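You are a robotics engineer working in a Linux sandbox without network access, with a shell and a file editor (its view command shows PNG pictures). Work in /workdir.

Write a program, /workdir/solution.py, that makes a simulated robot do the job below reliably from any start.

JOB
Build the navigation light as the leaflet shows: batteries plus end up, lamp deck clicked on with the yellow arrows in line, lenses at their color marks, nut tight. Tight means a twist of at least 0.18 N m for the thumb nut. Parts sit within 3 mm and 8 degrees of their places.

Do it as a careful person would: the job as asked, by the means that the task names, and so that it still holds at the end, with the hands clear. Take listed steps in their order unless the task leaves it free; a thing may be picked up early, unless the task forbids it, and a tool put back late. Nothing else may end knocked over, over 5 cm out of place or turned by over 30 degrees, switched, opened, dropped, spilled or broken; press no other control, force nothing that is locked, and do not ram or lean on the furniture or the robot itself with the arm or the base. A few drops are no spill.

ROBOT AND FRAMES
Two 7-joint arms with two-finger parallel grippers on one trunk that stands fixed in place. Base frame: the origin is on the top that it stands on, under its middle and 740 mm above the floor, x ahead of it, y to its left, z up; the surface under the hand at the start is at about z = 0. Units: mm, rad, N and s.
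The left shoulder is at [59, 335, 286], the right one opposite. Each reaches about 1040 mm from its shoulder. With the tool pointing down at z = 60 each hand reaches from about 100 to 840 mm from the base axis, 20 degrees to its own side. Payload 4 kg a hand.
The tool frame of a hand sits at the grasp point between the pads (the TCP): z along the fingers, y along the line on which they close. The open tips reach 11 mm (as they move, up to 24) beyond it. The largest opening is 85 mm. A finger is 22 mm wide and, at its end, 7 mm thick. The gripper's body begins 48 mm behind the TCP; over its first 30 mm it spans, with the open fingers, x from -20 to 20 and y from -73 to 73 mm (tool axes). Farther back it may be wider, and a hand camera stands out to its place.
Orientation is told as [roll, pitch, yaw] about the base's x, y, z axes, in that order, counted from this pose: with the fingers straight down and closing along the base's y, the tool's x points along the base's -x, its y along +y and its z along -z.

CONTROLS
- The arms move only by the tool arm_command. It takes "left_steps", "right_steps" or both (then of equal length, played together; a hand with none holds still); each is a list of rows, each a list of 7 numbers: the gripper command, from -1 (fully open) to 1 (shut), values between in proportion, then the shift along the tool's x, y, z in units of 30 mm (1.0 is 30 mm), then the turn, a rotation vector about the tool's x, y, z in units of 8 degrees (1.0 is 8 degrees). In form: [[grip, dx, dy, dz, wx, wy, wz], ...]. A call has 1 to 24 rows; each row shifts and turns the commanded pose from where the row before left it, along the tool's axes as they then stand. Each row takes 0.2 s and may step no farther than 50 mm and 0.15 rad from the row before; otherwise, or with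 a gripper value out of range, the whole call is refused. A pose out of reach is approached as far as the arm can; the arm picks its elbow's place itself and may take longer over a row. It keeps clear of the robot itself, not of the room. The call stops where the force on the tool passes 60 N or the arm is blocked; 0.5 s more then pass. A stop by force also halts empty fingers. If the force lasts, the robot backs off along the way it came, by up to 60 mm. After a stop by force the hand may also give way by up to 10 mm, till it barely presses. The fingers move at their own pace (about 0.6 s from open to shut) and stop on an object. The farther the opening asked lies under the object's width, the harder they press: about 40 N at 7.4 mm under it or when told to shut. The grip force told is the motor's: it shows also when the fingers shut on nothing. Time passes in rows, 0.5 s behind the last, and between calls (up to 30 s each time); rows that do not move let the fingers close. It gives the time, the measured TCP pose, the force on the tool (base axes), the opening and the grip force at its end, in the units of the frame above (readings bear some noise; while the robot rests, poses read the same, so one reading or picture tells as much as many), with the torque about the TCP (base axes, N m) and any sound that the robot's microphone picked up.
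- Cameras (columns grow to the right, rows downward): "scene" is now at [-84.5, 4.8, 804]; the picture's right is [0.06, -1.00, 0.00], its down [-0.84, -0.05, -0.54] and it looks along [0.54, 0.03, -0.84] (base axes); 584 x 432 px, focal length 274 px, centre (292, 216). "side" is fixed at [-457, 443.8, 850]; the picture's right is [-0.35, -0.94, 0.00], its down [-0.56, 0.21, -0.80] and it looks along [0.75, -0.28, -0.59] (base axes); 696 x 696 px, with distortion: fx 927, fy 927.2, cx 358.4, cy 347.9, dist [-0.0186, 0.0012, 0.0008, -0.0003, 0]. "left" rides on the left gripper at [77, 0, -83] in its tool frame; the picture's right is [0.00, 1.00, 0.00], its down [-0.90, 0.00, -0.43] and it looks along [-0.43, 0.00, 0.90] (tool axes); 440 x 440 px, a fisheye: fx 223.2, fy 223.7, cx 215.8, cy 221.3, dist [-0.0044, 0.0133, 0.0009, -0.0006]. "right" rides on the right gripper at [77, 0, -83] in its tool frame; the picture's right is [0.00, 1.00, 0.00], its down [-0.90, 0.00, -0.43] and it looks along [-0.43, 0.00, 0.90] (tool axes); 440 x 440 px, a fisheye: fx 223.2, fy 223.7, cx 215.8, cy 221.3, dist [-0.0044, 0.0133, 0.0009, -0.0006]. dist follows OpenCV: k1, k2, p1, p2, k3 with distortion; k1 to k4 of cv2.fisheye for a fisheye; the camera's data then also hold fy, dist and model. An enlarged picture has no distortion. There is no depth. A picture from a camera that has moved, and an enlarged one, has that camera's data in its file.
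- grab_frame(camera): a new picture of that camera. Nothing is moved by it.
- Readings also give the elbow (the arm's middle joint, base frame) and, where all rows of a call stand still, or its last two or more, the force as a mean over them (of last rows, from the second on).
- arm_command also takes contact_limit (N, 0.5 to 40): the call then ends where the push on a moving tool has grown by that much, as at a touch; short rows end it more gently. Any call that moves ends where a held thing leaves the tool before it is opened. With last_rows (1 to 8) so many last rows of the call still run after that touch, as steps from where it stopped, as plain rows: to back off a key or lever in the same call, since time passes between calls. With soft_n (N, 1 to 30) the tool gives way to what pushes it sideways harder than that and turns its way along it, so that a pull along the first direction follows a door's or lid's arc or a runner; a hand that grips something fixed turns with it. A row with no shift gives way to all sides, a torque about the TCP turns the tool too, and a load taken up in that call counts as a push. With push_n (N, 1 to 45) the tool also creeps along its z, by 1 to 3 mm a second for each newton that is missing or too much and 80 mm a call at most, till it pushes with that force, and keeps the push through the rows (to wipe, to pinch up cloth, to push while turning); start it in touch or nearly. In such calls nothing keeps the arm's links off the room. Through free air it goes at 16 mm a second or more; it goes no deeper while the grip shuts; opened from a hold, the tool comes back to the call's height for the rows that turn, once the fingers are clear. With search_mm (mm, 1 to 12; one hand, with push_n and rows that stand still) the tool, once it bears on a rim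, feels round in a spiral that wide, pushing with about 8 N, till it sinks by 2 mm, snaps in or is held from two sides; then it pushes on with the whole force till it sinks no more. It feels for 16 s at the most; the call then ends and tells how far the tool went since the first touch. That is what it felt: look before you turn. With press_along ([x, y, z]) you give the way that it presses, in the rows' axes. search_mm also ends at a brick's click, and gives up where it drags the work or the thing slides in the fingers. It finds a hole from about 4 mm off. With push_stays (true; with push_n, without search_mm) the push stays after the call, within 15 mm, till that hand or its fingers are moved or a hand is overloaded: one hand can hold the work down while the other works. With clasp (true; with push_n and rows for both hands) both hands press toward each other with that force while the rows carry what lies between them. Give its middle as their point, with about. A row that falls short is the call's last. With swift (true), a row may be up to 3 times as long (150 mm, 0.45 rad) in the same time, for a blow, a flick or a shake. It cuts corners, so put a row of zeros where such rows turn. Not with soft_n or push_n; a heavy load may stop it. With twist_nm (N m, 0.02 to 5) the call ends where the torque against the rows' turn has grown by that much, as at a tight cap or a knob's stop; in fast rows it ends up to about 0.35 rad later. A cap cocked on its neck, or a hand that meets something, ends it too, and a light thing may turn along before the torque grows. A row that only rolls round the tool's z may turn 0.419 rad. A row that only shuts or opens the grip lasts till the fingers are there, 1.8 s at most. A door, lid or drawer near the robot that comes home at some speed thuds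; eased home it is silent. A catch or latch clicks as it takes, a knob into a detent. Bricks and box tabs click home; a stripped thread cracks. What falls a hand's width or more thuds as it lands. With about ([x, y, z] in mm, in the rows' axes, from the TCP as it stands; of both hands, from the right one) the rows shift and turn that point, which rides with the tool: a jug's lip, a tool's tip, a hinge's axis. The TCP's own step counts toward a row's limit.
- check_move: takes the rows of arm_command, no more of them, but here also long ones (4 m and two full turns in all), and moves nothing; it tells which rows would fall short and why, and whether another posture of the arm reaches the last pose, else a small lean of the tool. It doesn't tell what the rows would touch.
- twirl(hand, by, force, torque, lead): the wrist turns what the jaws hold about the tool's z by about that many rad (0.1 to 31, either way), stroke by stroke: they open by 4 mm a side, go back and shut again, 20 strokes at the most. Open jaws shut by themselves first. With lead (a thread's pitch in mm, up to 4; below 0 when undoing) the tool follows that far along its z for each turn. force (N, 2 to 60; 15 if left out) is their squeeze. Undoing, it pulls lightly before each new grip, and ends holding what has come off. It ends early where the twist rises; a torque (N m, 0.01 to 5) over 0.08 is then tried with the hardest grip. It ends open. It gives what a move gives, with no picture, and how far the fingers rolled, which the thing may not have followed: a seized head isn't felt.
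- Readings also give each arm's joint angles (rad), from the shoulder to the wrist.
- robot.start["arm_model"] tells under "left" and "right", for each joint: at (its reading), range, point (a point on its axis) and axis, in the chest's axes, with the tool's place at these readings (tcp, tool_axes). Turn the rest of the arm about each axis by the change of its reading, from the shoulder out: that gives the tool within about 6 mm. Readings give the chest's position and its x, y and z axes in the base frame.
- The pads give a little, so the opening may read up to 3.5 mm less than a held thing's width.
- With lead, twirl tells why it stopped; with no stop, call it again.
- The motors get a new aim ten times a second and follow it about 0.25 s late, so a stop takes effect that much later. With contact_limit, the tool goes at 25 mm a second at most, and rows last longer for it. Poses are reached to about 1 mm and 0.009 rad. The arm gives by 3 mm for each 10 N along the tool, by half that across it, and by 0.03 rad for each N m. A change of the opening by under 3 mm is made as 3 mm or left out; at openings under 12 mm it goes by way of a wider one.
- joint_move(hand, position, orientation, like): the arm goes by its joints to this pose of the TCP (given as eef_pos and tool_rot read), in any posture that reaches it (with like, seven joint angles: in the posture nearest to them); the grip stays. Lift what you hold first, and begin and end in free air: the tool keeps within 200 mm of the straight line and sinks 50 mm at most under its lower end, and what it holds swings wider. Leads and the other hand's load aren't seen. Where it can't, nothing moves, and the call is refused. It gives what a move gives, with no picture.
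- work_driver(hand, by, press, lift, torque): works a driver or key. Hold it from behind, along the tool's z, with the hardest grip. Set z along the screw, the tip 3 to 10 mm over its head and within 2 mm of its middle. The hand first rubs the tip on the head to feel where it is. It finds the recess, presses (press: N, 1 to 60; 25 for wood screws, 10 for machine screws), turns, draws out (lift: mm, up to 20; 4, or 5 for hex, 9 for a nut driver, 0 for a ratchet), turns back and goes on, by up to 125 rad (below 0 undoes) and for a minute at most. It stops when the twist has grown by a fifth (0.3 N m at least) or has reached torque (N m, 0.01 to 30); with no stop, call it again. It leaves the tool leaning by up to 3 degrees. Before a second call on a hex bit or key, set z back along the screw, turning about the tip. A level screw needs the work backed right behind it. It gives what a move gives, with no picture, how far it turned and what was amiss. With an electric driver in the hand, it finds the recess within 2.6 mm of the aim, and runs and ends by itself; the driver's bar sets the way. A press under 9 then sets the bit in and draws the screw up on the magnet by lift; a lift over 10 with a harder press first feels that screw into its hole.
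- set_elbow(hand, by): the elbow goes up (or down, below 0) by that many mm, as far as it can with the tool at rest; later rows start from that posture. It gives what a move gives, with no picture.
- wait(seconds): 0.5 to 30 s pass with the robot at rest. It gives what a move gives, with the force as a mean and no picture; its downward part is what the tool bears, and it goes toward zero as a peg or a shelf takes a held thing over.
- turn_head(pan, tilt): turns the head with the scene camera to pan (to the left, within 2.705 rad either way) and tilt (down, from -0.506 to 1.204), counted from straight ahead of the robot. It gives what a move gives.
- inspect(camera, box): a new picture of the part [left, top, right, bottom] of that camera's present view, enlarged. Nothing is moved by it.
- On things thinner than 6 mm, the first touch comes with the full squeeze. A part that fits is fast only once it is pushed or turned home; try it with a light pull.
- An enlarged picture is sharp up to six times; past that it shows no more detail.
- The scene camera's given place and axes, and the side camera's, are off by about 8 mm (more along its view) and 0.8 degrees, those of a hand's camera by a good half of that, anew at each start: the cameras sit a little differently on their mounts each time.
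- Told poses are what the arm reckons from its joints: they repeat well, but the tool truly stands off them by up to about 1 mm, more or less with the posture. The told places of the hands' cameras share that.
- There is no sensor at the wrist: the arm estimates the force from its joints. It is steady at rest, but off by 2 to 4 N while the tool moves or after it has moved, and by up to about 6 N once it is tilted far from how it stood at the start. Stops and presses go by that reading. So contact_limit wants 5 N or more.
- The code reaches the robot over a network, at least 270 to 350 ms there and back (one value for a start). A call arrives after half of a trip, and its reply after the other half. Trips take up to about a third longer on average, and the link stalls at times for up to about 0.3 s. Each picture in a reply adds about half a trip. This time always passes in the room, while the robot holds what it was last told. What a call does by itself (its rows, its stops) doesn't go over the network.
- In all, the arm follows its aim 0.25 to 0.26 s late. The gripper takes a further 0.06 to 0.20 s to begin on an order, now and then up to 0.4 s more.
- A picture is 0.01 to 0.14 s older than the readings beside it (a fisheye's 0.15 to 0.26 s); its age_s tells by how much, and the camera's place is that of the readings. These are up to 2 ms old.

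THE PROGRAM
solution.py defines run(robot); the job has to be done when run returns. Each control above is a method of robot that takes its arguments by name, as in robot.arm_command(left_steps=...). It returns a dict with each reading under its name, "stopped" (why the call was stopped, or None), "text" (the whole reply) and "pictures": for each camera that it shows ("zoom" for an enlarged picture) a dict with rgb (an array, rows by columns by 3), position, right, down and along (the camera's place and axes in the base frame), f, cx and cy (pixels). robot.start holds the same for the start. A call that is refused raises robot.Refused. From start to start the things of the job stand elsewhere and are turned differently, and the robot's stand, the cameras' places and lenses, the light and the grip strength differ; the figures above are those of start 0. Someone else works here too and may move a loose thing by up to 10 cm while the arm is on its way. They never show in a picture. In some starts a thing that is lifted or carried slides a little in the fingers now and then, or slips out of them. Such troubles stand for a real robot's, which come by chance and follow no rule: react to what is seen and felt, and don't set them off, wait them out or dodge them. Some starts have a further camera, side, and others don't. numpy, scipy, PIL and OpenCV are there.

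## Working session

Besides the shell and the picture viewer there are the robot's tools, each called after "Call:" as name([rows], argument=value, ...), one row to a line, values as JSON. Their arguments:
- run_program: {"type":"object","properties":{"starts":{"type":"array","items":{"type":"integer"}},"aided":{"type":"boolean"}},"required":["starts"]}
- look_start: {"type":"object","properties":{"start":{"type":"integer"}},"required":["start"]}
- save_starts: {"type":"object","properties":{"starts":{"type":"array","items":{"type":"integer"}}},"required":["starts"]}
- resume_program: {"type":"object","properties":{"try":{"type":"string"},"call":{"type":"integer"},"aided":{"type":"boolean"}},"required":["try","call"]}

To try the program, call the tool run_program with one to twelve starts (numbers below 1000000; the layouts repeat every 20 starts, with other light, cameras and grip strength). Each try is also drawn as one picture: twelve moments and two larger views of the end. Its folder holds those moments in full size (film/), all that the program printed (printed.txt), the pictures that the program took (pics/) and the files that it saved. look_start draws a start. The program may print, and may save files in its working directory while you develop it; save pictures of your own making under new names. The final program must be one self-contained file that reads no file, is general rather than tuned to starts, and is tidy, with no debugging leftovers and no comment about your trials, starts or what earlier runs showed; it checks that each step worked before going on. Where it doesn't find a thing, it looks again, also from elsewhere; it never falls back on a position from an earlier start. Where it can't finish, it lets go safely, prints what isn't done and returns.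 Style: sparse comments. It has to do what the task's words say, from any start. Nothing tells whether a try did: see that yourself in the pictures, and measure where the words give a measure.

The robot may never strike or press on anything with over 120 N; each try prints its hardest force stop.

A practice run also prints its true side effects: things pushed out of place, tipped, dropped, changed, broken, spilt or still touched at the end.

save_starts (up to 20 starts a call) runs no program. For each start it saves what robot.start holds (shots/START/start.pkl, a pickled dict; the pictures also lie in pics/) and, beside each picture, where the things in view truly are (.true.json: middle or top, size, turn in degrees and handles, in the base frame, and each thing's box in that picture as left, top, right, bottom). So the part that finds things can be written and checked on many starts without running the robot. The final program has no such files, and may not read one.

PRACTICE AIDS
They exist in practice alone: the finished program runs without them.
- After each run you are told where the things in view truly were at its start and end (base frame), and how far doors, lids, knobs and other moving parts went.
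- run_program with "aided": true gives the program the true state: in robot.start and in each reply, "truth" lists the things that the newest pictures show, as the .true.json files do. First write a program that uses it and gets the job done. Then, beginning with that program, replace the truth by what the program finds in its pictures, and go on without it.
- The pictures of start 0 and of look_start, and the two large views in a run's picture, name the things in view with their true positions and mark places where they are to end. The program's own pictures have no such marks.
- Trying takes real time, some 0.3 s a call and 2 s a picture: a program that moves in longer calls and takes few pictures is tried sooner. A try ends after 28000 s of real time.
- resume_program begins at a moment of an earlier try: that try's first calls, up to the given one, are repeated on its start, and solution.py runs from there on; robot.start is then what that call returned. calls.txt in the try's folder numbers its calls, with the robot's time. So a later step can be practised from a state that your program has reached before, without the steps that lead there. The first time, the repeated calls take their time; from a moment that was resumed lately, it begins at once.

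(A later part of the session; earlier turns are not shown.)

```bash
cd /workdir; ls; ls src dev runs; wc -l src/*.py dev/*.py; cat runs/011_start2/log.txt | head -150
```

```text
__pycache__
dev
m.png
m2.png
mk.sh
mont.py
pics
runs
shots
solution.py
src
start0
dev:
col.py
col2.py
d1.py
d2.py
d3.py
dbg.py
dims.py
kin.py
m1.py
meas.py
t1.py
t2.py
t3.py
top.py
v.py
x1.py
x2.py
x3.py
x4.py
x5.py
x6.py
x7.py
x8.py
x9.py
xlib.py

runs:
002_start2
003_start2
004_start2
005_start2
006_start2
007_start2
008_start2
009_start20
009_start21
009_start22
009_start23
009_start24
009_start25
010_start2
011_start2

src:
a_base.py
b_arm.py
c_shape.py
d_vision.py
e_rig.py
f_bench.py
g_hands.py
    72 src/a_base.py
   132 src/b_arm.py
   160 src/c_shape.py
   277 src/d_vision.py
   240 src/e_rig.py
   169 src/f_bench.py
   270 src/g_hands.py
    16 dev/col.py
    11 dev/col2.py
    11 dev/d1.py
    25 dev/d2.py
    16 dev/d3.py
    35 dev/dbg.py
    48 dev/dims.py
    16 dev/kin.py
    27 dev/m1.py
    45 dev/meas.py
    19 dev/t1.py
    16 dev/t2.py
    14 dev/t3.py
    13 dev/top.py
    16 dev/v.py
    23 dev/x1.py
    18 dev/x2.py
    30 dev/x3.py
    25 dev/x4.py
    31 dev/x5.py
    31 dev/x6.py
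    18 dev/x7.py
    42 dev/x8.py
    34 dev/x9.py
   112 dev/xlib.py
  2012 total
  #1 [1.5] arm_c l  p[491.3, 231.5, 430.4] r[-0.002, -0.002, 0.002] F[-1.8, 1.4, 1.0] Tz-0.08 w85.3/0.1  
  #2 [2.9] arm_c r  p[436.0, -146.3, 430.7] r[0.002, -0.002, 0.0] F[1.4, -0.7, -1.2] Tz0.16 w85.3/0.0  
  #3 [6.2] joint l  p[510.6, 328.9, 643.7] r[-0.74, -0.302, 1.259] F[0.4, -1.5, 0.2] Tz0.3 w85.3/0.1  
  #4 [9.1] joint r  p[510.6, -329.3, 643.9] r[0.745, -0.298, -1.258] F[-0.7, -0.9, -1.5] Tz-0.04 w85.3/0.1  
leaflet (568.1 -92.2 0.0|y177.7 t0.0)
   seen lid 0.96 (287.6 -178.2 0.0|y-0.0 t0.0) was None
   seen green lens 0.92 (524.5 211.1 -0.0|y38.5 t0.0) was None
   seen base 0.91 (288.9 114.8 0.0|y49.3 t0.0) was None
   seen cell block 0.90 (428.2 169.3 0.0|y89.4 t0.0) was None
   seen battery 0.85 (277.1 217.1 -0.0|y0.0 t0.0) was None
   seen thumb nut 0.84 (431.5 -263.8 -0.0|y0.0 t0.0) was None
   seen seal ring 0.78 (451.1 -15.9 0.0|y0.0 t0.0) was None
   seen lamp deck 0.75 (205.8 -147.8 30.4|y-135.0 t88.5) was None
   seen red lens 0.74 (518.4 55.1 0.0|y126.6 t0.0) was None
   seen white lens 0.64 (494.2 310.8 -0.0|y-99.0 t0.0) was None
   seen battery 0.63 (258.6 -89.5 0.0|y0.0 t0.0) was None
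   seen battery 0.63 (556.4 395.5 -0.0|y0.0 t0.0) was None
   seen lamp ring 0.62 (301.2 -12.6 0.0|y0.0 t0.0) was None
  #14 [21.8] joint l  p[338.7, 115.1, 211.7] r[-0.002, -0.004, -0.001] F[0.2, 0.4, -0.1] Tz0.0 w85.3/0.0  
   seen lid 0.92 (288.6 -166.4 -0.0|y-0.0 t0.0) was (287.6 -178.2 0.0|y-0.0 t0.0)
   seen green lens 0.82 (556.0 241.7 0.0|y-150.2 t0.0) was (524.5 211.1 -0.0|y38.5 t0.0)
   seen cell block 0.81 (422.8 173.4 0.0|y90.2 t0.0) was (428.2 169.3 0.0|y89.4 t0.0)
   seen lamp deck 0.74 (208.7 -136.8 30.4|y-132.7 t88.5) was (205.8 -147.8 30.4|y-135.0 t88.5)
   seen red lens 0.68 (475.1 93.8 0.0|y-57.8 t0.0) was (518.4 55.1 0.0|y126.6 t0.0)
   seen battery 0.62 (259.2 -81.6 -0.0|y0.0 t0.0) was (258.6 -89.5 0.0|y0.0 t0.0)
   measure base 0.97 q0.72 (286.5 119.2 -0.0|y50.1 t0.0) was (286.5 119.8 0.0|y52.2 t0.0) TRUE d[2.5 4.8 0. ] y-40.0 t0
  #17 [26.8] joint l  p[371.2, 168.3, 91.4] r[0.002, 0.529, 0.52] F[-2.0, 0.3, -0.7] Tz0.1 w85.3/0.1  
   measure base 0.74 q0.45 (283.8 119.4 -0.0|y51.1 t0.0) was (286.5 119.2 -0.0|y50.1 t0.0) TRUE d[ 2.5  4.2 -0. ] y-40.0 t0
  #19 [41.1] joint l  p[237.9, 80.8, 82.0] r[-0.004, -0.002, -2.442] F[-0.9, 1.4, -2.0] Tz-0.02 w85.3/0.0  
   measure base 0.97 q0.16 (282.0 109.8 -0.0|y49.9 t0.0) was (283.8 119.4 -0.0|y51.1 t0.0) TRUE d[-0.2  4.4 -0. ] y-40.0 t0
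  #21 [44.4] joint l  p[356.1, 106.9, 117.4] r[-0.524, 0.0, -0.867] F[-1.4, 0.6, 0.8] Tz0.06 w85.3/0.1  
   measure base 0.31 q0.18 (281.7 110.5 -0.0|y51.4 t0.0) was (282.0 109.8 -0.0|y49.9 t0.0) TRUE d[-2.  -5.2 -0. ] y-40.0 t0
  #23 [47.6] joint l  p[315.7, -15.8, 171.7] r[-0.002, 0.004, -1.311] F[-1.9, 0.7, 1.0] Tz0.03 w85.3/0.0  
   measure base 0.96 q0.22 (287.3 111.1 -0.0|y50.4 t0.0) was (282.0 109.8 -0.0|y49.9 t0.0) TRUE d[-2.  -5.2 -0. ] y-40.0 t0
calibrated left q0.71 (282.6 114.8 -0.0|y50.1 t0.0) [0.07 0.08 0.09 0.22] [-2.63 -2.05 -3.03] [ 3.28 -7.34  1.3 ]
  #25 [52.2] joint l  p[510.6, 328.5, 644.0] r[0.743, -0.302, -1.262] F[1.8, 0.8, -0.1] Tz0.28 w85.3/0.2  
  #26 [55.8] joint r  p[327.4, 94.5, 212.0] r[-0.003, 0.0, -0.431] F[0.0, -0.4, 1.3] Tz0.2 w85.3/0.1  
   seen green lens 0.90 (512.0 205.2 0.0|y32.3 t0.0) was (556.0 241.7 0.0|y-150.2 t0.0)
   seen cell block 0.86 (421.4 163.6 -0.0|y89.8 t0.0) was (422.8 173.4 0.0|y90.2 t0.0)
   seen lamp deck 0.69 (206.0 -147.9 30.4|y-133.5 t88.5) was (208.7 -136.8 30.4|y-132.7 t88.5)
   seen red lens 0.67 (472.6 86.1 0.0|y-59.9 t0.0) was (475.1 93.8 0.0|y-57.8 t0.0)
   seen lamp ring 0.67 (298.8 -19.9 0.0|y-0.0 t0.0) was (300.9 -10.7 -0.0|y-0.0 t0.0)
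   seen battery 0.54 (257.9 -90.2 -0.0|y-0.0 t0.0) was (259.2 -81.6 -0.0|y0.0 t0.0)
   measure base 0.96 q0.78 (284.9 111.1 -0.0|y49.6 t0.0) was (285.6 111.5 0.0|y51.1 t0.0) TRUE d[ 1.6 -3.5  0. ] y-40.0 t0
  #29 [61.1] joint r  p[300.1, 183.7, 117.5] r[-0.52, 0.003, 0.524] F[0.3, 0.2, -1.0] Tz0.23 w85.3/0.1  
   measure base 0.87 q0.16 (289.4 113.3 0.0|y-40.7 t0.0) was (284.9 111.1 -0.0|y49.6 t0.0) TRUE d[ 0.9 -3.9 -0. ] y-40.0 t0
  #31 [70.6] joint r  p[243.1, 75.0, 81.8] r[0.005, -0.002, -2.444] F[0.4, -1.3, 1.5] Tz0.17 w85.3/0.1  
   measure base 0.98 q0.15 (279.2 114.9 -0.0|y49.9 t0.0) was (289.4 113.3 0.0|y-40.7 t0.0) TRUE d[ 5.4 -1.7  0. ] y-40.0 t0
  #33 [73.7] joint r  p[205.6, 105.6, 116.9] r[0.524, -0.005, -2.178] F[-0.1, -0.8, -0.6] Tz0.1 w85.3/0.0  
   measure base 0.67 q0.42 (279.4 114.2 -0.0|y47.8 t0.0) was (279.2 114.9 -0.0|y49.9 t0.0) TRUE d[-4.8 -0.1 -0. ] y-40.0 t0
  #35 [78.9] joint r  p[256.6, -14.1, 171.8] r[0.004, -0.004, -1.745] F[1.1, 0.0, 0.0] Tz0.25 w85.3/0.0  
   measure base 0.94 q0.66 (280.2 112.6 -0.0|y49.5 t0.0) was (279.4 114.2 -0.0|y47.8 t0.0) TRUE d[-4.6 -0.8 -0. ] y-40.0 t0
calibrated right q0.68 (284.4 115.0 0.0|y49.6 t0.0) [0.11 0.35 0.05 0.2  0.06] [ 3.33 -4.7  -3.36] [-11.92  -1.56   4.34]
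  #37 [86.0] joint r  p[298.0, 37.3, 101.7] r[-0.002, -0.96, 1.747] F[0.4, -0.2, 1.2] Tz0.0 w85.3/0.0  
  #39 [87.5] joint r  p[297.9, 37.5, 101.9] r[-0.004, -0.96, 1.749] F[0.4, -0.1, 1.3] Tz-0.01 w85.3/0.2  
pick lid left cost 1.24 tool (288.6 -166.4 31.8|y-100.0 t0.0) goal (288.6 -166.4 -0.0|y-0.0 t0.0)
  #41 [94.1] joint r  p[510.5, -329.0, 643.5] r[-0.066, 0.789, 3.046] F[0.2, -0.5, -0.9] Tz0.12 w85.3/0.1  
  #42 [98.0] joint l  p[288.4, -166.8, 116.4] r[0.002, 0.004, -1.747] F[-1.2, 1.7, 2.3] Tz-0.08 w85.3/0.0  
  #43 [99.5] arm_c l  p[288.6, -166.5, 117.0] r[0.002, 0.002, -1.745] F[-1.2, 2.9, 1.2] Tz-0.15 w38.8/0.0  
   seen lid 0.89 (284.4 -175.0 -0.0|y-0.0 t0.0) was (288.6 -166.4 -0.0|y-0.0 t0.0)
   seen thumb nut 0.82 (425.3 -258.0 -0.0|y-0.0 t0.0) was (431.5 -263.8 -0.0|y0.0 t0.0)
   seen lamp ring 0.60 (246.6 -87.2 0.0|y-0.0 t0.0) was (298.8 -19.9 0.0|y-0.0 t0.0)
pick lid left cost 0.01 tool (284.4 -175.0 31.8|y-100.0 t0.0) goal (288.6 -166.4 -0.0|y-0.0 t0.0)
  #45 [102.1] arm_c l  p[285.0, -174.7, 117.2] r[0.002, 0.004, -1.745] F[0.1, 0.4, 0.1] Tz-0.17 w38.8/0.1  
   measure lid 0.46 q0.29 (283.7 -174.5 -0.0|y-0.0 t0.0) was (284.4 -175.0 -0.0|y-0.0 t0.0) TRUE d[-0.6  0.   0.2] y19.0 t0
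pick lid left cost 0.01 tool (284.4 -175.0 31.8|y-100.0 t0.0) goal (288.6 -166.4 -0.0|y-0.0 t0.0)
  #47 [103.7] arm_c l  p[285.0, -174.7, 117.4] r[0.002, 0.002, -1.745] F[0.1, 0.4, 0.2] Tz-0.16 w38.8/0.0  
   measure lid 0.46 q0.29 (283.3 -175.0 -0.0|y-0.0 t0.0) was (284.5 -176.5 -0.0|y0.0 t0.0) TRUE d[-0.5 -1.5  0.2] y19.0 t0
pick lid left cost 0.01 tool (284.5 -176.5 31.8|y-100.0 t0.0) goal (288.6 -166.4 -0.0|y-0.0 t0.0)
  #50 [107.0] arm_c l  p[284.9, -176.3, 117.5] r[0.0, 0.002, -1.745] F[-0.5, 1.4, 0.8] Tz-0.11 w38.8/0.1  
   measure lid 0.40 q0.23 (283.7 -176.3 -0.0|y0.0 t0.0) was (284.3 -176.3 -0.0|y0.0 t0.0) TRUE d[-0.7 -1.3  0.2] y19.0 t0
pick lid left cost 0.01 tool (284.3 -176.3 31.8|y-100.0 t0.0) goal (288.6 -166.4 -0.0|y-0.0 t0.0)
  #53 [110.3] arm_c l  p[285.0, -176.3, 117.5] r[0.002, 0.002, -1.745] F[-0.6, 1.4, 0.7] Tz-0.11 w38.8/0.0  
   measure lid 0.47 q0.29 (283.4 -174.9 -0.0|y-0.0 t0.0) was (284.0 -176.3 -0.0|y0.0 t0.0) TRUE d[-1.  -1.3  0.2] y19.0 t0
pick lid left cost 0.01 tool (284.0 -176.3 31.8|y-100.0 t0.0) goal (288.6 -166.4 -0.0|y-0.0 t0.0)
  #56 [113.4] arm_c l  p[284.0, -176.4, 117.4] r[0.002, 0.002, -1.745] F[-0.5, 1.3, 1.3] Tz-0.11 w38.8/0.1  
   measure lid 0.46 q0.29 (283.7 -177.0 -0.0|y0.0 t0.0) was (284.6 -176.4 -0.0|y0.0 t0.0) TRUE d[-0.4 -1.4  0.2] y19.0 t0
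pick lid left cost 0.01 tool (284.6 -176.4 31.8|y-100.0 t0.0) goal (288.6 -166.4 -0.0|y-0.0 t0.0)
  #59 [116.7] arm_c l  p[285.1, -176.4, 117.6] r[0.0, 0.002, -1.745] F[-1.3, 1.3, 0.6] Tz-0.14 w38.8/0.0  
   measure lid 0.44 q0.27 (283.3 -174.8 -0.0|y-0.0 t0.0) was (283.9 -176.2 -0.0|y0.0 t0.0) TRUE d[-1.1 -1.2  0.2] y19.0 t0
```

```bash
cd /workdir; cat src/a_base.py src/b_arm.py src/c_shape.py
```

```text
"""Builds the navigation light: batteries, seal ring, lamp deck, lamp ring, lenses, lid, thumb nut.

Lengths are in mm and angles in rad. Poses are 4 x 4 matrices in the base frame.
"""
import warnings

import cv2
import numpy as np
from scipy.spatial.transform import Rotation

HANDS = ("left", "right")
OTHER = {"left": "right", "right": "left"}
COLOURS = ("table", "dark", "white", "red", "green", "blue", "yellow", "orange", "wood", "steel", "mirror", "led", "hand", "grey", "cell")
DEG = np.pi / 180
UP = np.array([0.0, 0.0, 1.0])


class Setback(Exception):
    """A step did not work; it may be tried again."""


def shift(x=0.0, y=0.0, z=0.0):
    pose = np.eye(4)
    pose[:3, 3] = x, y, z
    return pose


def turn(x=0.0, y=0.0, z=0.0):
    pose = np.eye(4)
    pose[:3, :3] = Rotation.from_rotvec([x, y, z]).as_matrix()
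    return pose


def inverse(pose):
    return np.linalg.inv(pose)


def apply(pose, points):
    return np.asarray(points, float) @ pose[:3, :3].T + pose[:3, 3]


def unit(v):
    return v / np.maximum(np.linalg.norm(v, axis=-1, keepdims=True), 1e-9)


def wrap(angle):
    return (angle + np.pi) % (2 * np.pi) - np.pi


def heading(v):
    return np.arctan2(v[1], v[0])


def tilt(pose):
    return np.arccos(np.clip(pose[2, 2], -1, 1))


def difference(a, b):
    """Distance and angle between two poses."""
    return np.linalg.norm(a[:3, 3] - b[:3, 3]), Rotation.from_matrix(a[:3, :3].T @ b[:3, :3]).magnitude()


def circle(count):
    return np.arange(count) * 2 * np.pi / count


def polar(radius, angle):
    return radius * np.stack([np.cos(angle), np.sin(angle)], -1)


DOWN = turn(y=np.pi)


# ---------------------------------------------------------------- arms and free space

def tip_reach(opening):
    """How far the fingertips stand beyond the TCP at this opening."""
    sine = 0.649 - (85 - opening) / 114.3
    return min(24.0, 11 + 57.15 * (np.sqrt(1 - sine ** 2) - 0.761))


def hand_balls(opening):
    """The hand as balls (x, y, z, radius) in the tool frame."""
    tip, half = tip_reach(opening), opening / 2
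    balls = [(0, 0, z, 39) for z in (-115, -155, -195, -235, -275)] + [(81, 0, -90, 20), (-52, 0, -93, 22)]
    for side in (-1, 1):
        knuckle, link = np.array([half + 14, tip - 47]), np.array([49 + opening / 10, -58])
        balls += [(62, 25 * side, -143, 24), (0, 18 * side, -69, 21), (0, side * link[0], link[1], 16),
                  (0, side * knuckle[0], knuckle[1], 14),
                  (0, side * (knuckle[0] + link[0]) / 2, (knuckle[1] + link[1]) / 2, 15)]
        balls += [(x, side * (half + 3.3), tip - 3.5, 3.5) for x in (-7, 0, 7)]
        balls += [(x, side * (half + 6.5), tip - z, 6.5) for x in (-4.5, 4.5) for z in (13, 23, 33)]
    return np.array(balls, float)


def trunk_balls():
    foot = [(0, 0, 25, 52), (0, 0, 65, 45), (50, 0, 100, 30), (10, 0, 100, 34), (-55, 0, 100, 38)]
    pole = [(-160 * s, 0, 100 + 650 * s, 27) for s in np.linspace(0.05, 1, 17)]
    return np.array(foot + pole + [(-130, 0, 800, 85)], float)


class Arm:
    """Kinematics of one arm, for many postures at once."""

    def __init__(self, model, chest):
        self.at = np.array(model["at"])
        self.low, self.high = np.array(model["range"]).T
        self.points = np.array(model["point"]) + chest
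        self.axes = unit(np.array(model["axis"]))
        self.tool = shift(*(np.array(model["tcp"]) + chest))
        self.tool[:3, :3] = Rotation.from_matrix(np.array(model["tool_axes"]).T).as_matrix()
        self.column = np.array([(*self.points[0, :2], z, 50) for z in (30, 100, 170, 230)])

    def chain(self, q):
        """Joint points, joint axes and tool pose."""
        rot, pos = np.tile(np.eye(3), (len(q), 1, 1)), np.zeros((len(q), 3))
        points, axes = [], []
        for i, (point, axis) in enumerate(zip(self.points, self.axes)):
            points.append(rot @ point + pos)
            axes.append(rot @ axis)
            cross = np.cross(np.eye(3), axis)
            angle = (q[:, i] - self.at[i])[:, None, None]
            rot = rot @ (np.eye(3) + np.sin(angle) * cross + (1 - np.cos(angle)) * (cross @ cross))
            pos = points[-1] - rot @ point
        tool = np.tile(np.eye(4), (len(q), 1, 1))
        tool[:, :3, :3], tool[:, :3, 3] = rot, pos
        return np.stack(points, 1), np.stack(axes, 1), tool @ self.tool

    def seed(self, poses, swivel):
        wrist = poses[:, :3, 3] - 310 * poses[:, :3, 2] - self.points[1]
        q = np.tile([0, 0.4, 0, 1.7, 0, 1.0, 0], (len(poses), 1))
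        q[:, 2] = swivel
        q[:, 0] = np.arctan2(wrist[:, 1], wrist[:, 0]) * self.axes[0, 2] + 0.8 * q[:, 2]
        axes = np.swapaxes(self.chain(q)[2][:, :3, :3], 1, 2) @ poses[:, :3, :3]
        roll = np.arctan2(axes[:, 1, 0] - axes[:, 0, 1], axes[:, 0, 0] + axes[:, 1, 1])
        q[:, 6] = roll * np.sign(self.axes[6] @ self.tool[:3, 2])
        return q

    def solve(self, poses, seeds):
        """Postures for these poses, with the third joint as seeded, and their distance from the joints' ends."""
        q, error = seeds.copy(), np.ones(len(seeds))
        for _ in range(30):
            busy = error > 2e-4
            if not busy.any():
                break
            points, axes, tool = self.chain(q[busy])
            spin = Rotation.from_matrix(poses[busy, :3, :3] @ np.swapaxes(tool[:, :3, :3], 1, 2)).as_rotvec()
            miss = np.c_[(poses[busy, :3, 3] - tool[:, :3, 3]) / 300, spin]
            error[busy] = np.linalg.norm(miss, axis=1)
            jacobian = np.concatenate([np.cross(axes, tool[:, None, :3, 3] - points) / 300, axes], 2)
            jacobian[:, 2] = 0
            normal = np.swapaxes(jacobian, 1, 2) @ jacobian + 1e-3 * np.eye(6)
            step = (jacobian @ np.linalg.solve(normal, miss[..., None]))[..., 0]
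            q[busy] += step / np.maximum(1, np.abs(step).max(1, keepdims=True) / 0.5)
        q = wrap(q)
        slack = np.minimum(q - self.low, self.high - q)
        slack[:, 3] = np.minimum(slack[:, 3], q[:, 3] - 0.25)
        return q, np.where(error < 2e-3, slack.min(1), -1)

    def balls(self, q, hand):
        """Ball centres and radii: eight for the shoulder and upper arm, then the rest, the hand last."""
        points, axes, tool = self.chain(q)
        shoulder, elbow, wrist = points[:, 1], points[:, 3], points[:, 5]
        links = [(shoulder + s * axes[:, 1], 52) for s in (-28, 28)]
        links += [(shoulder + s * (elbow - shoulder), 48) for s in np.linspace(0.15, 0.85, 6)]
        links += [(elbow + s * axes[:, 3], 52) for s in (-28, 28)]
        links += [(elbow + s * (wrist - elbow), 43) for s in (0.2, 0.4, 0.6, 0.8)]
        links += [(wrist + s * axes[:, 5], 42) for s in (-20, 20)]
        in_hand = np.einsum("nij,mj->nmi", tool[:, :3, :3], hand[:, :3]) + tool[:, None, :3, 3]
        centres = np.concatenate([np.stack([c for c, _ in links], 1), in_hand], 1)
        return centres, np.r_[[r for _, r in links], hand[:, 3]]


def ball_gap(centres, radii, others, other_radii):
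    apart = np.linalg.norm(centres[:, :, None] - others[..., None, :, :], axis=3)
    return (apart - radii[:, None] - other_radii).min((1, 2))


class Room:
    """What the arms have to keep clear of, apart from the parts."""

    def __init__(self):
        self.low = np.array([-130.0, -445.0])
        self.high = np.array([620.0, 445.0])
        self.leaflet = None
        self.trunk = trunk_balls()

    def admit(self, place):
        """The table goes on for a good hand's width round every part."""
        self.low = np.minimum(self.low, place[:2] - 115)
        self.high = np.maximum(self.high, place[:2] + 115)

    def gap(self, centres, radii):
        border = np.minimum(centres[..., :2] - self.low, self.high - centres[..., :2])
        border[..., 0] += np.maximum(centres[..., 2] - 400, 0)
        gap = border.min(2) + 15
        if self.leaflet is None:
            gap = np.minimum(gap, np.hypot(np.maximum(280 - centres[..., 0], 0), np.maximum(centres[..., 2] - 270, 0)))
        else:
            x, y, z = np.moveaxis(apply(inverse(self.leaflet), centres), 2, 0)
            across = np.maximum.reduce([0.892 * x + 0.453 * z, z - 265, -195 - x])
            gap = np.minimum(gap, np.hypot(np.maximum(across, 0), np.maximum(np.abs(y) - 210, 0)))
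        return (gap - radii).min(1)



# ---------------------------------------------------------------- shapes

def chord(eye, rays, x, y, radius):
    """Where rays enter and leave an upright cylinder."""
    offset = eye[:2] - (x, y)
    square = np.maximum((rays[:, :2] ** 2).sum(1), 1e-12)
    middle = -(rays[:, :2] @ offset) / square
    spread = middle ** 2 - (offset @ offset - radius ** 2) / square
    half = np.where(spread > 0, np.sqrt(np.abs(spread)), -1.0)
    return middle - half, middle + half


class Solid:
    """A flat figure drawn out along z: a convex polygon, or a disc or sector with round bores."""

    def __init__(self, colour, low, high, radius=0.0, bore=0.0, at=(0, 0), span=0.0, corners=(), holes=()):
        self.colour, self.low, self.high = COLOURS.index(colour), low, high
        self.radius, self.at, self.span = radius, np.array(at, float), span or np.pi
        self.bores = list(holes) + ([(*at, bore)] if bore else [])
        self.planes = [(UP, high), (-UP, -low)]
        self.corners = np.array(corners, float).reshape(-1, 2)
        sides = list(zip(self.corners, np.roll(self.corners, -1, 0)))
        if span:
            ends = polar(1, np.array([-span, span]))
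            sides = [(bore * ends[0], radius * ends[0]), (radius * ends[1], bore * ends[1])]
            self.corners = np.vstack(sides)
        points, tangents = [], []
        for a, b in sides:
            normal = np.array([b[1] - a[1], a[0] - b[0], 0])
            self.planes.append((normal, normal[:2] @ a))
            points.append(a + spaced(np.linalg.norm(b - a))[:, None] * (b - a))
            tangents.append(np.tile(unit(b - a), (len(points[-1]), 1)))
        for x, y, r in self.bores + ([(*at, radius)] if radius else []):
            angles = (2 * spaced(2 * self.span * r + 15) - 1) * self.span
            points.append(polar(r, angles) + (x, y))
            tangents.append(polar(1, angles + np.pi / 2))
        self.loop = np.c_[np.vstack(points), np.vstack(tangents)]

    def depth(self, eye, rays):
        near, far = np.zeros(len(rays)), np.full(len(rays), np.inf)
        for normal, offset in self.planes:
            slope = rays @ normal + 1e-12
            crossing = (offset - eye @ normal) / slope
            near = np.where(slope < 0, np.maximum(near, crossing), near)
            far = np.where(slope > 0, np.minimum(far, crossing), far)
        if self.radius:
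            enter, leave = chord(eye, rays, *self.at, self.radius)
            near, far = np.maximum(near, enter), np.minimum(far, leave)
        for bore in self.bores:
            enter, leave = chord(eye, rays, *bore)
            near = np.where((near > enter) & (near < leave), leave, near)
        return np.where(near < far, near, np.inf)

    def edges(self, eye):
        """Rows of a point and its tangent, on the rims and on the outline as seen from eye."""
        levels = (self.high, self.low) if self.high - self.low > 1 else (self.high,)
        rows = [np.insert(self.loop, [2, 4], [z, 0], axis=1) for z in levels]
        posts, toward = list(self.corners), eye[:2] - self.at
        if 0 < self.radius < np.linalg.norm(toward):
            angles = heading(toward) + np.array([-1, 1]) * np.arccos(self.radius / np.linalg.norm(toward))
            posts += list(self.at + polar(self.radius, angles[np.abs(wrap(angles)) <= self.span]))
        if self.high - self.low > 3:
            rows += [[(*post, z, 0, 0, 1) for z in self.low + spaced(self.high - self.low) * (self.high - self.low)]
                     for post in posts]
        return np.vstack(rows)


def spaced(length):
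    count = int(length / 2.5) + 1
    return (np.arange(count) + 0.5) / count


def box(x0, x1, y0, y1):
    return [(x0, y0), (x1, y0), (x1, y1), (x0, y1)]


def cast(bodies, eye, rays):
    """Depth and colour of what each ray meets first, among bodies of (solids, pose)."""
    nearest, colour = np.full(len(rays), np.inf), np.zeros(len(rays), int)
    for solids, pose in bodies:
        local_eye, local_rays = (eye - pose[:3, 3]) @ pose[:3, :3], rays @ pose[:3, :3]
        for solid in solids:
            depth = solid.depth(local_eye, local_rays)
            colour[depth < nearest] = solid.colour
            nearest = np.minimum(nearest, depth)
    return nearest, colour


def finger_solids(opening):
    tip, half = tip_reach(opening), opening / 2
    solids = [Solid("hand", -130, -46, corners=box(-21, 21, -66, 66))]
    for side in (-1, 1):
        for width, inner, outer, low, high in ((11.6, -0.2, 7.6, tip - 39, tip + 0.6), (10.6, 5, 13.5, tip - 48, tip - 5.5),
                                               (20, 1, 34, -60, tip - 41)):
            solids.append(Solid("hand", low, high, corners=box(-width, width, *sorted(side * (half + np.array([inner, outer]))))))
    return solids


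def ring(radius, levels, count, size, span=0.0):
    angles = np.linspace(-span, span, count) if span else circle(count)
    return [(*polar(radius, angle), z, size) for z in levels for angle in angles]


class Shape:
    """A kind of part, with z along its axis. Its rests are the poses in which it stays on the table."""

    def __init__(self, name, solids, balls, key, area, rests, turns=1, count=1, ease=1.0):
        self.name, self.solids, self.key, self.area = name, solids, key, area
        self.turns, self.count, self.ease = turns, count, ease
        self.balls = np.array(balls, float)
        self.hull = np.vstack([np.insert(solid.loop[:, :2], 2, z, axis=1) for solid in solids for z in (solid.low, solid.high)])
        self.centre = (self.hull.min(0) + self.hull.max(0)) / 2
        self.size = np.linalg.norm(self.hull - self.centre, axis=1).max()
        self.rests = [self.resting(turn(y=pitch * DEG)) for pitch in rests]

    def shown(self, pose):
        """Its solids; without the painted marks when it lies on its side, where its roll isn't known."""
        return [solid for solid in self.solids if pose[2, 2] > 0.5 or solid.high - solid.low > 0.3]

    def resting(self, pose):
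        """The pose moved so that the part's middle is over the origin and the part is on the table."""
        return shift(*-apply(pose, self.centre)[:2], -apply(pose, self.hull)[:, 2].min()) @ pose


def lens_shape(colour, span):
    return Shape(colour + " lens", [Solid(colour, 0, 35.8, 27.6, 24.45, span=span)], ring(26, (6, 18, 30), 5, 7, span - 0.15),
                 colour, (70, 2600), (0, 90, -90), turns=24, ease=0.9 if colour == "white" else 1.1)


HOLES = polar(13.8, circle(4) + np.pi / 4)
BASE = Shape("base", [Solid("dark", 0, 10, 49.7), Solid("dark", 10, 19, 30.5),
                      Solid("dark", 19, 44, 25, holes=[(*hole, 7.7) for hole in HOLES]),
                      Solid("yellow", 10, 10.6, corners=[(33.9, -7.2), (47.2, 0), (33.9, 7.2)])],
             ring(40, [3], 12, 12) + ring(15, [33], 6, 13), "dark", (3500, 13000), [0], turns=36)
BATTERY = Shape("battery", [Solid("blue", 0, 33.1, 7), Solid("yellow", 33.1, 47.5, 7), Solid("steel", 47.5, 48.5, 6.9),
                            Solid("steel", 49.1, 50, 2.5)],
                ring(0, (6, 19, 31, 44), 1, 8), "cell", (70, 1100), (0, 90, 180), count=4, ease=1.2)
SEAL = Shape("seal ring", [Solid("orange", 0, 8, 30.45, 25.6)], ring(28, [4], 16, 6), "orange", (250, 2400), [0])
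DECK = Shape("lamp deck", [Solid("dark", 0, 41.7, 30.4, 26.3), Solid("dark", 41.7, 48, 31.5, 28.4),
                           Solid("dark", 42, 42.9, 28), Solid("mirror", 48.7, 49.6, 22.2),
                           Solid("steel", 49.6, 78, 4.5), Solid("steel", 78, 104, 3),
                           Solid("yellow", 49.6, 49.8, corners=[(9, -7.2), (22.4, 0), (9, 7.2)]),
                           Solid("red", 49.6, 49.8, 4.2, at=polar(16, 0.982)),
                           Solid("green", 49.6, 49.8, 4.2, at=polar(16, -0.982))],
             ring(20, (11, 37), 8, 14) + ring(0, (58, 71, 84, 97), 1, 7), "dark", (1200, 5500), (0, 88.5), turns=24)
LAMP = Shape("lamp ring", [Solid("led", 0, 19.1, 8.4, 4.7), Solid("white", 19.1, 20, 8.1, 4.8)],
             ring(0, [10], 1, 13), "led", (90, 750), (0, 90), ease=0.85)
LENSES = [lens_shape("white", 64.1 * DEG), lens_shape("green", 52.6 * DEG), lens_shape("red", 52.6 * DEG)]
LID = Shape("lid", [Solid("dark", 1.5, 6.5, 32), Solid("dark", 6.5, 16.5, 10.5, 3.3), Solid("dark", 0, 0.9, 24)],
            ring(23, [4], 8, 11) + ring(0, [8], 1, 13), "dark", (1300, 4800), (0, 180))
NUT = Shape("thumb nut", [Solid("yellow", 4.5, 15.3, 12.7, 3.3), Solid("yellow", 0, 4.5, 7, 3.3)],
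            ring(0, [8], 1, 15), "yellow", (200, 1000), (0, 180, 90))
BLOCK = Shape("cell block", [Solid("wood", 0, 18, corners=box(-80, 80, -22, 22), holes=[(x, 0, 7.5) for x in (-57, -19, 19, 57)])],
              [(x, y, 7, 15) for x in np.linspace(-69, 69, 7) for y in (-11, 11)], "wood", (2500, 12000), [0], turns=24)
LEAFLET = [Solid("white", -210, 210, corners=[(0, 0), (-135, 265), (-193, 0)])]
TRUNK = [Solid("hand", 0, 60, 48), Solid("hand", 60, 120, corners=box(-80, 70, -26, 26)),
         Solid("hand", 0, 330, 45, at=(60, 335)), Solid("hand", 0, 330, 45, at=(60, -335))]
SHAPES = [BLOCK, BASE, DECK, LID, SEAL, *LENSES, BATTERY, NUT, LAMP]
```

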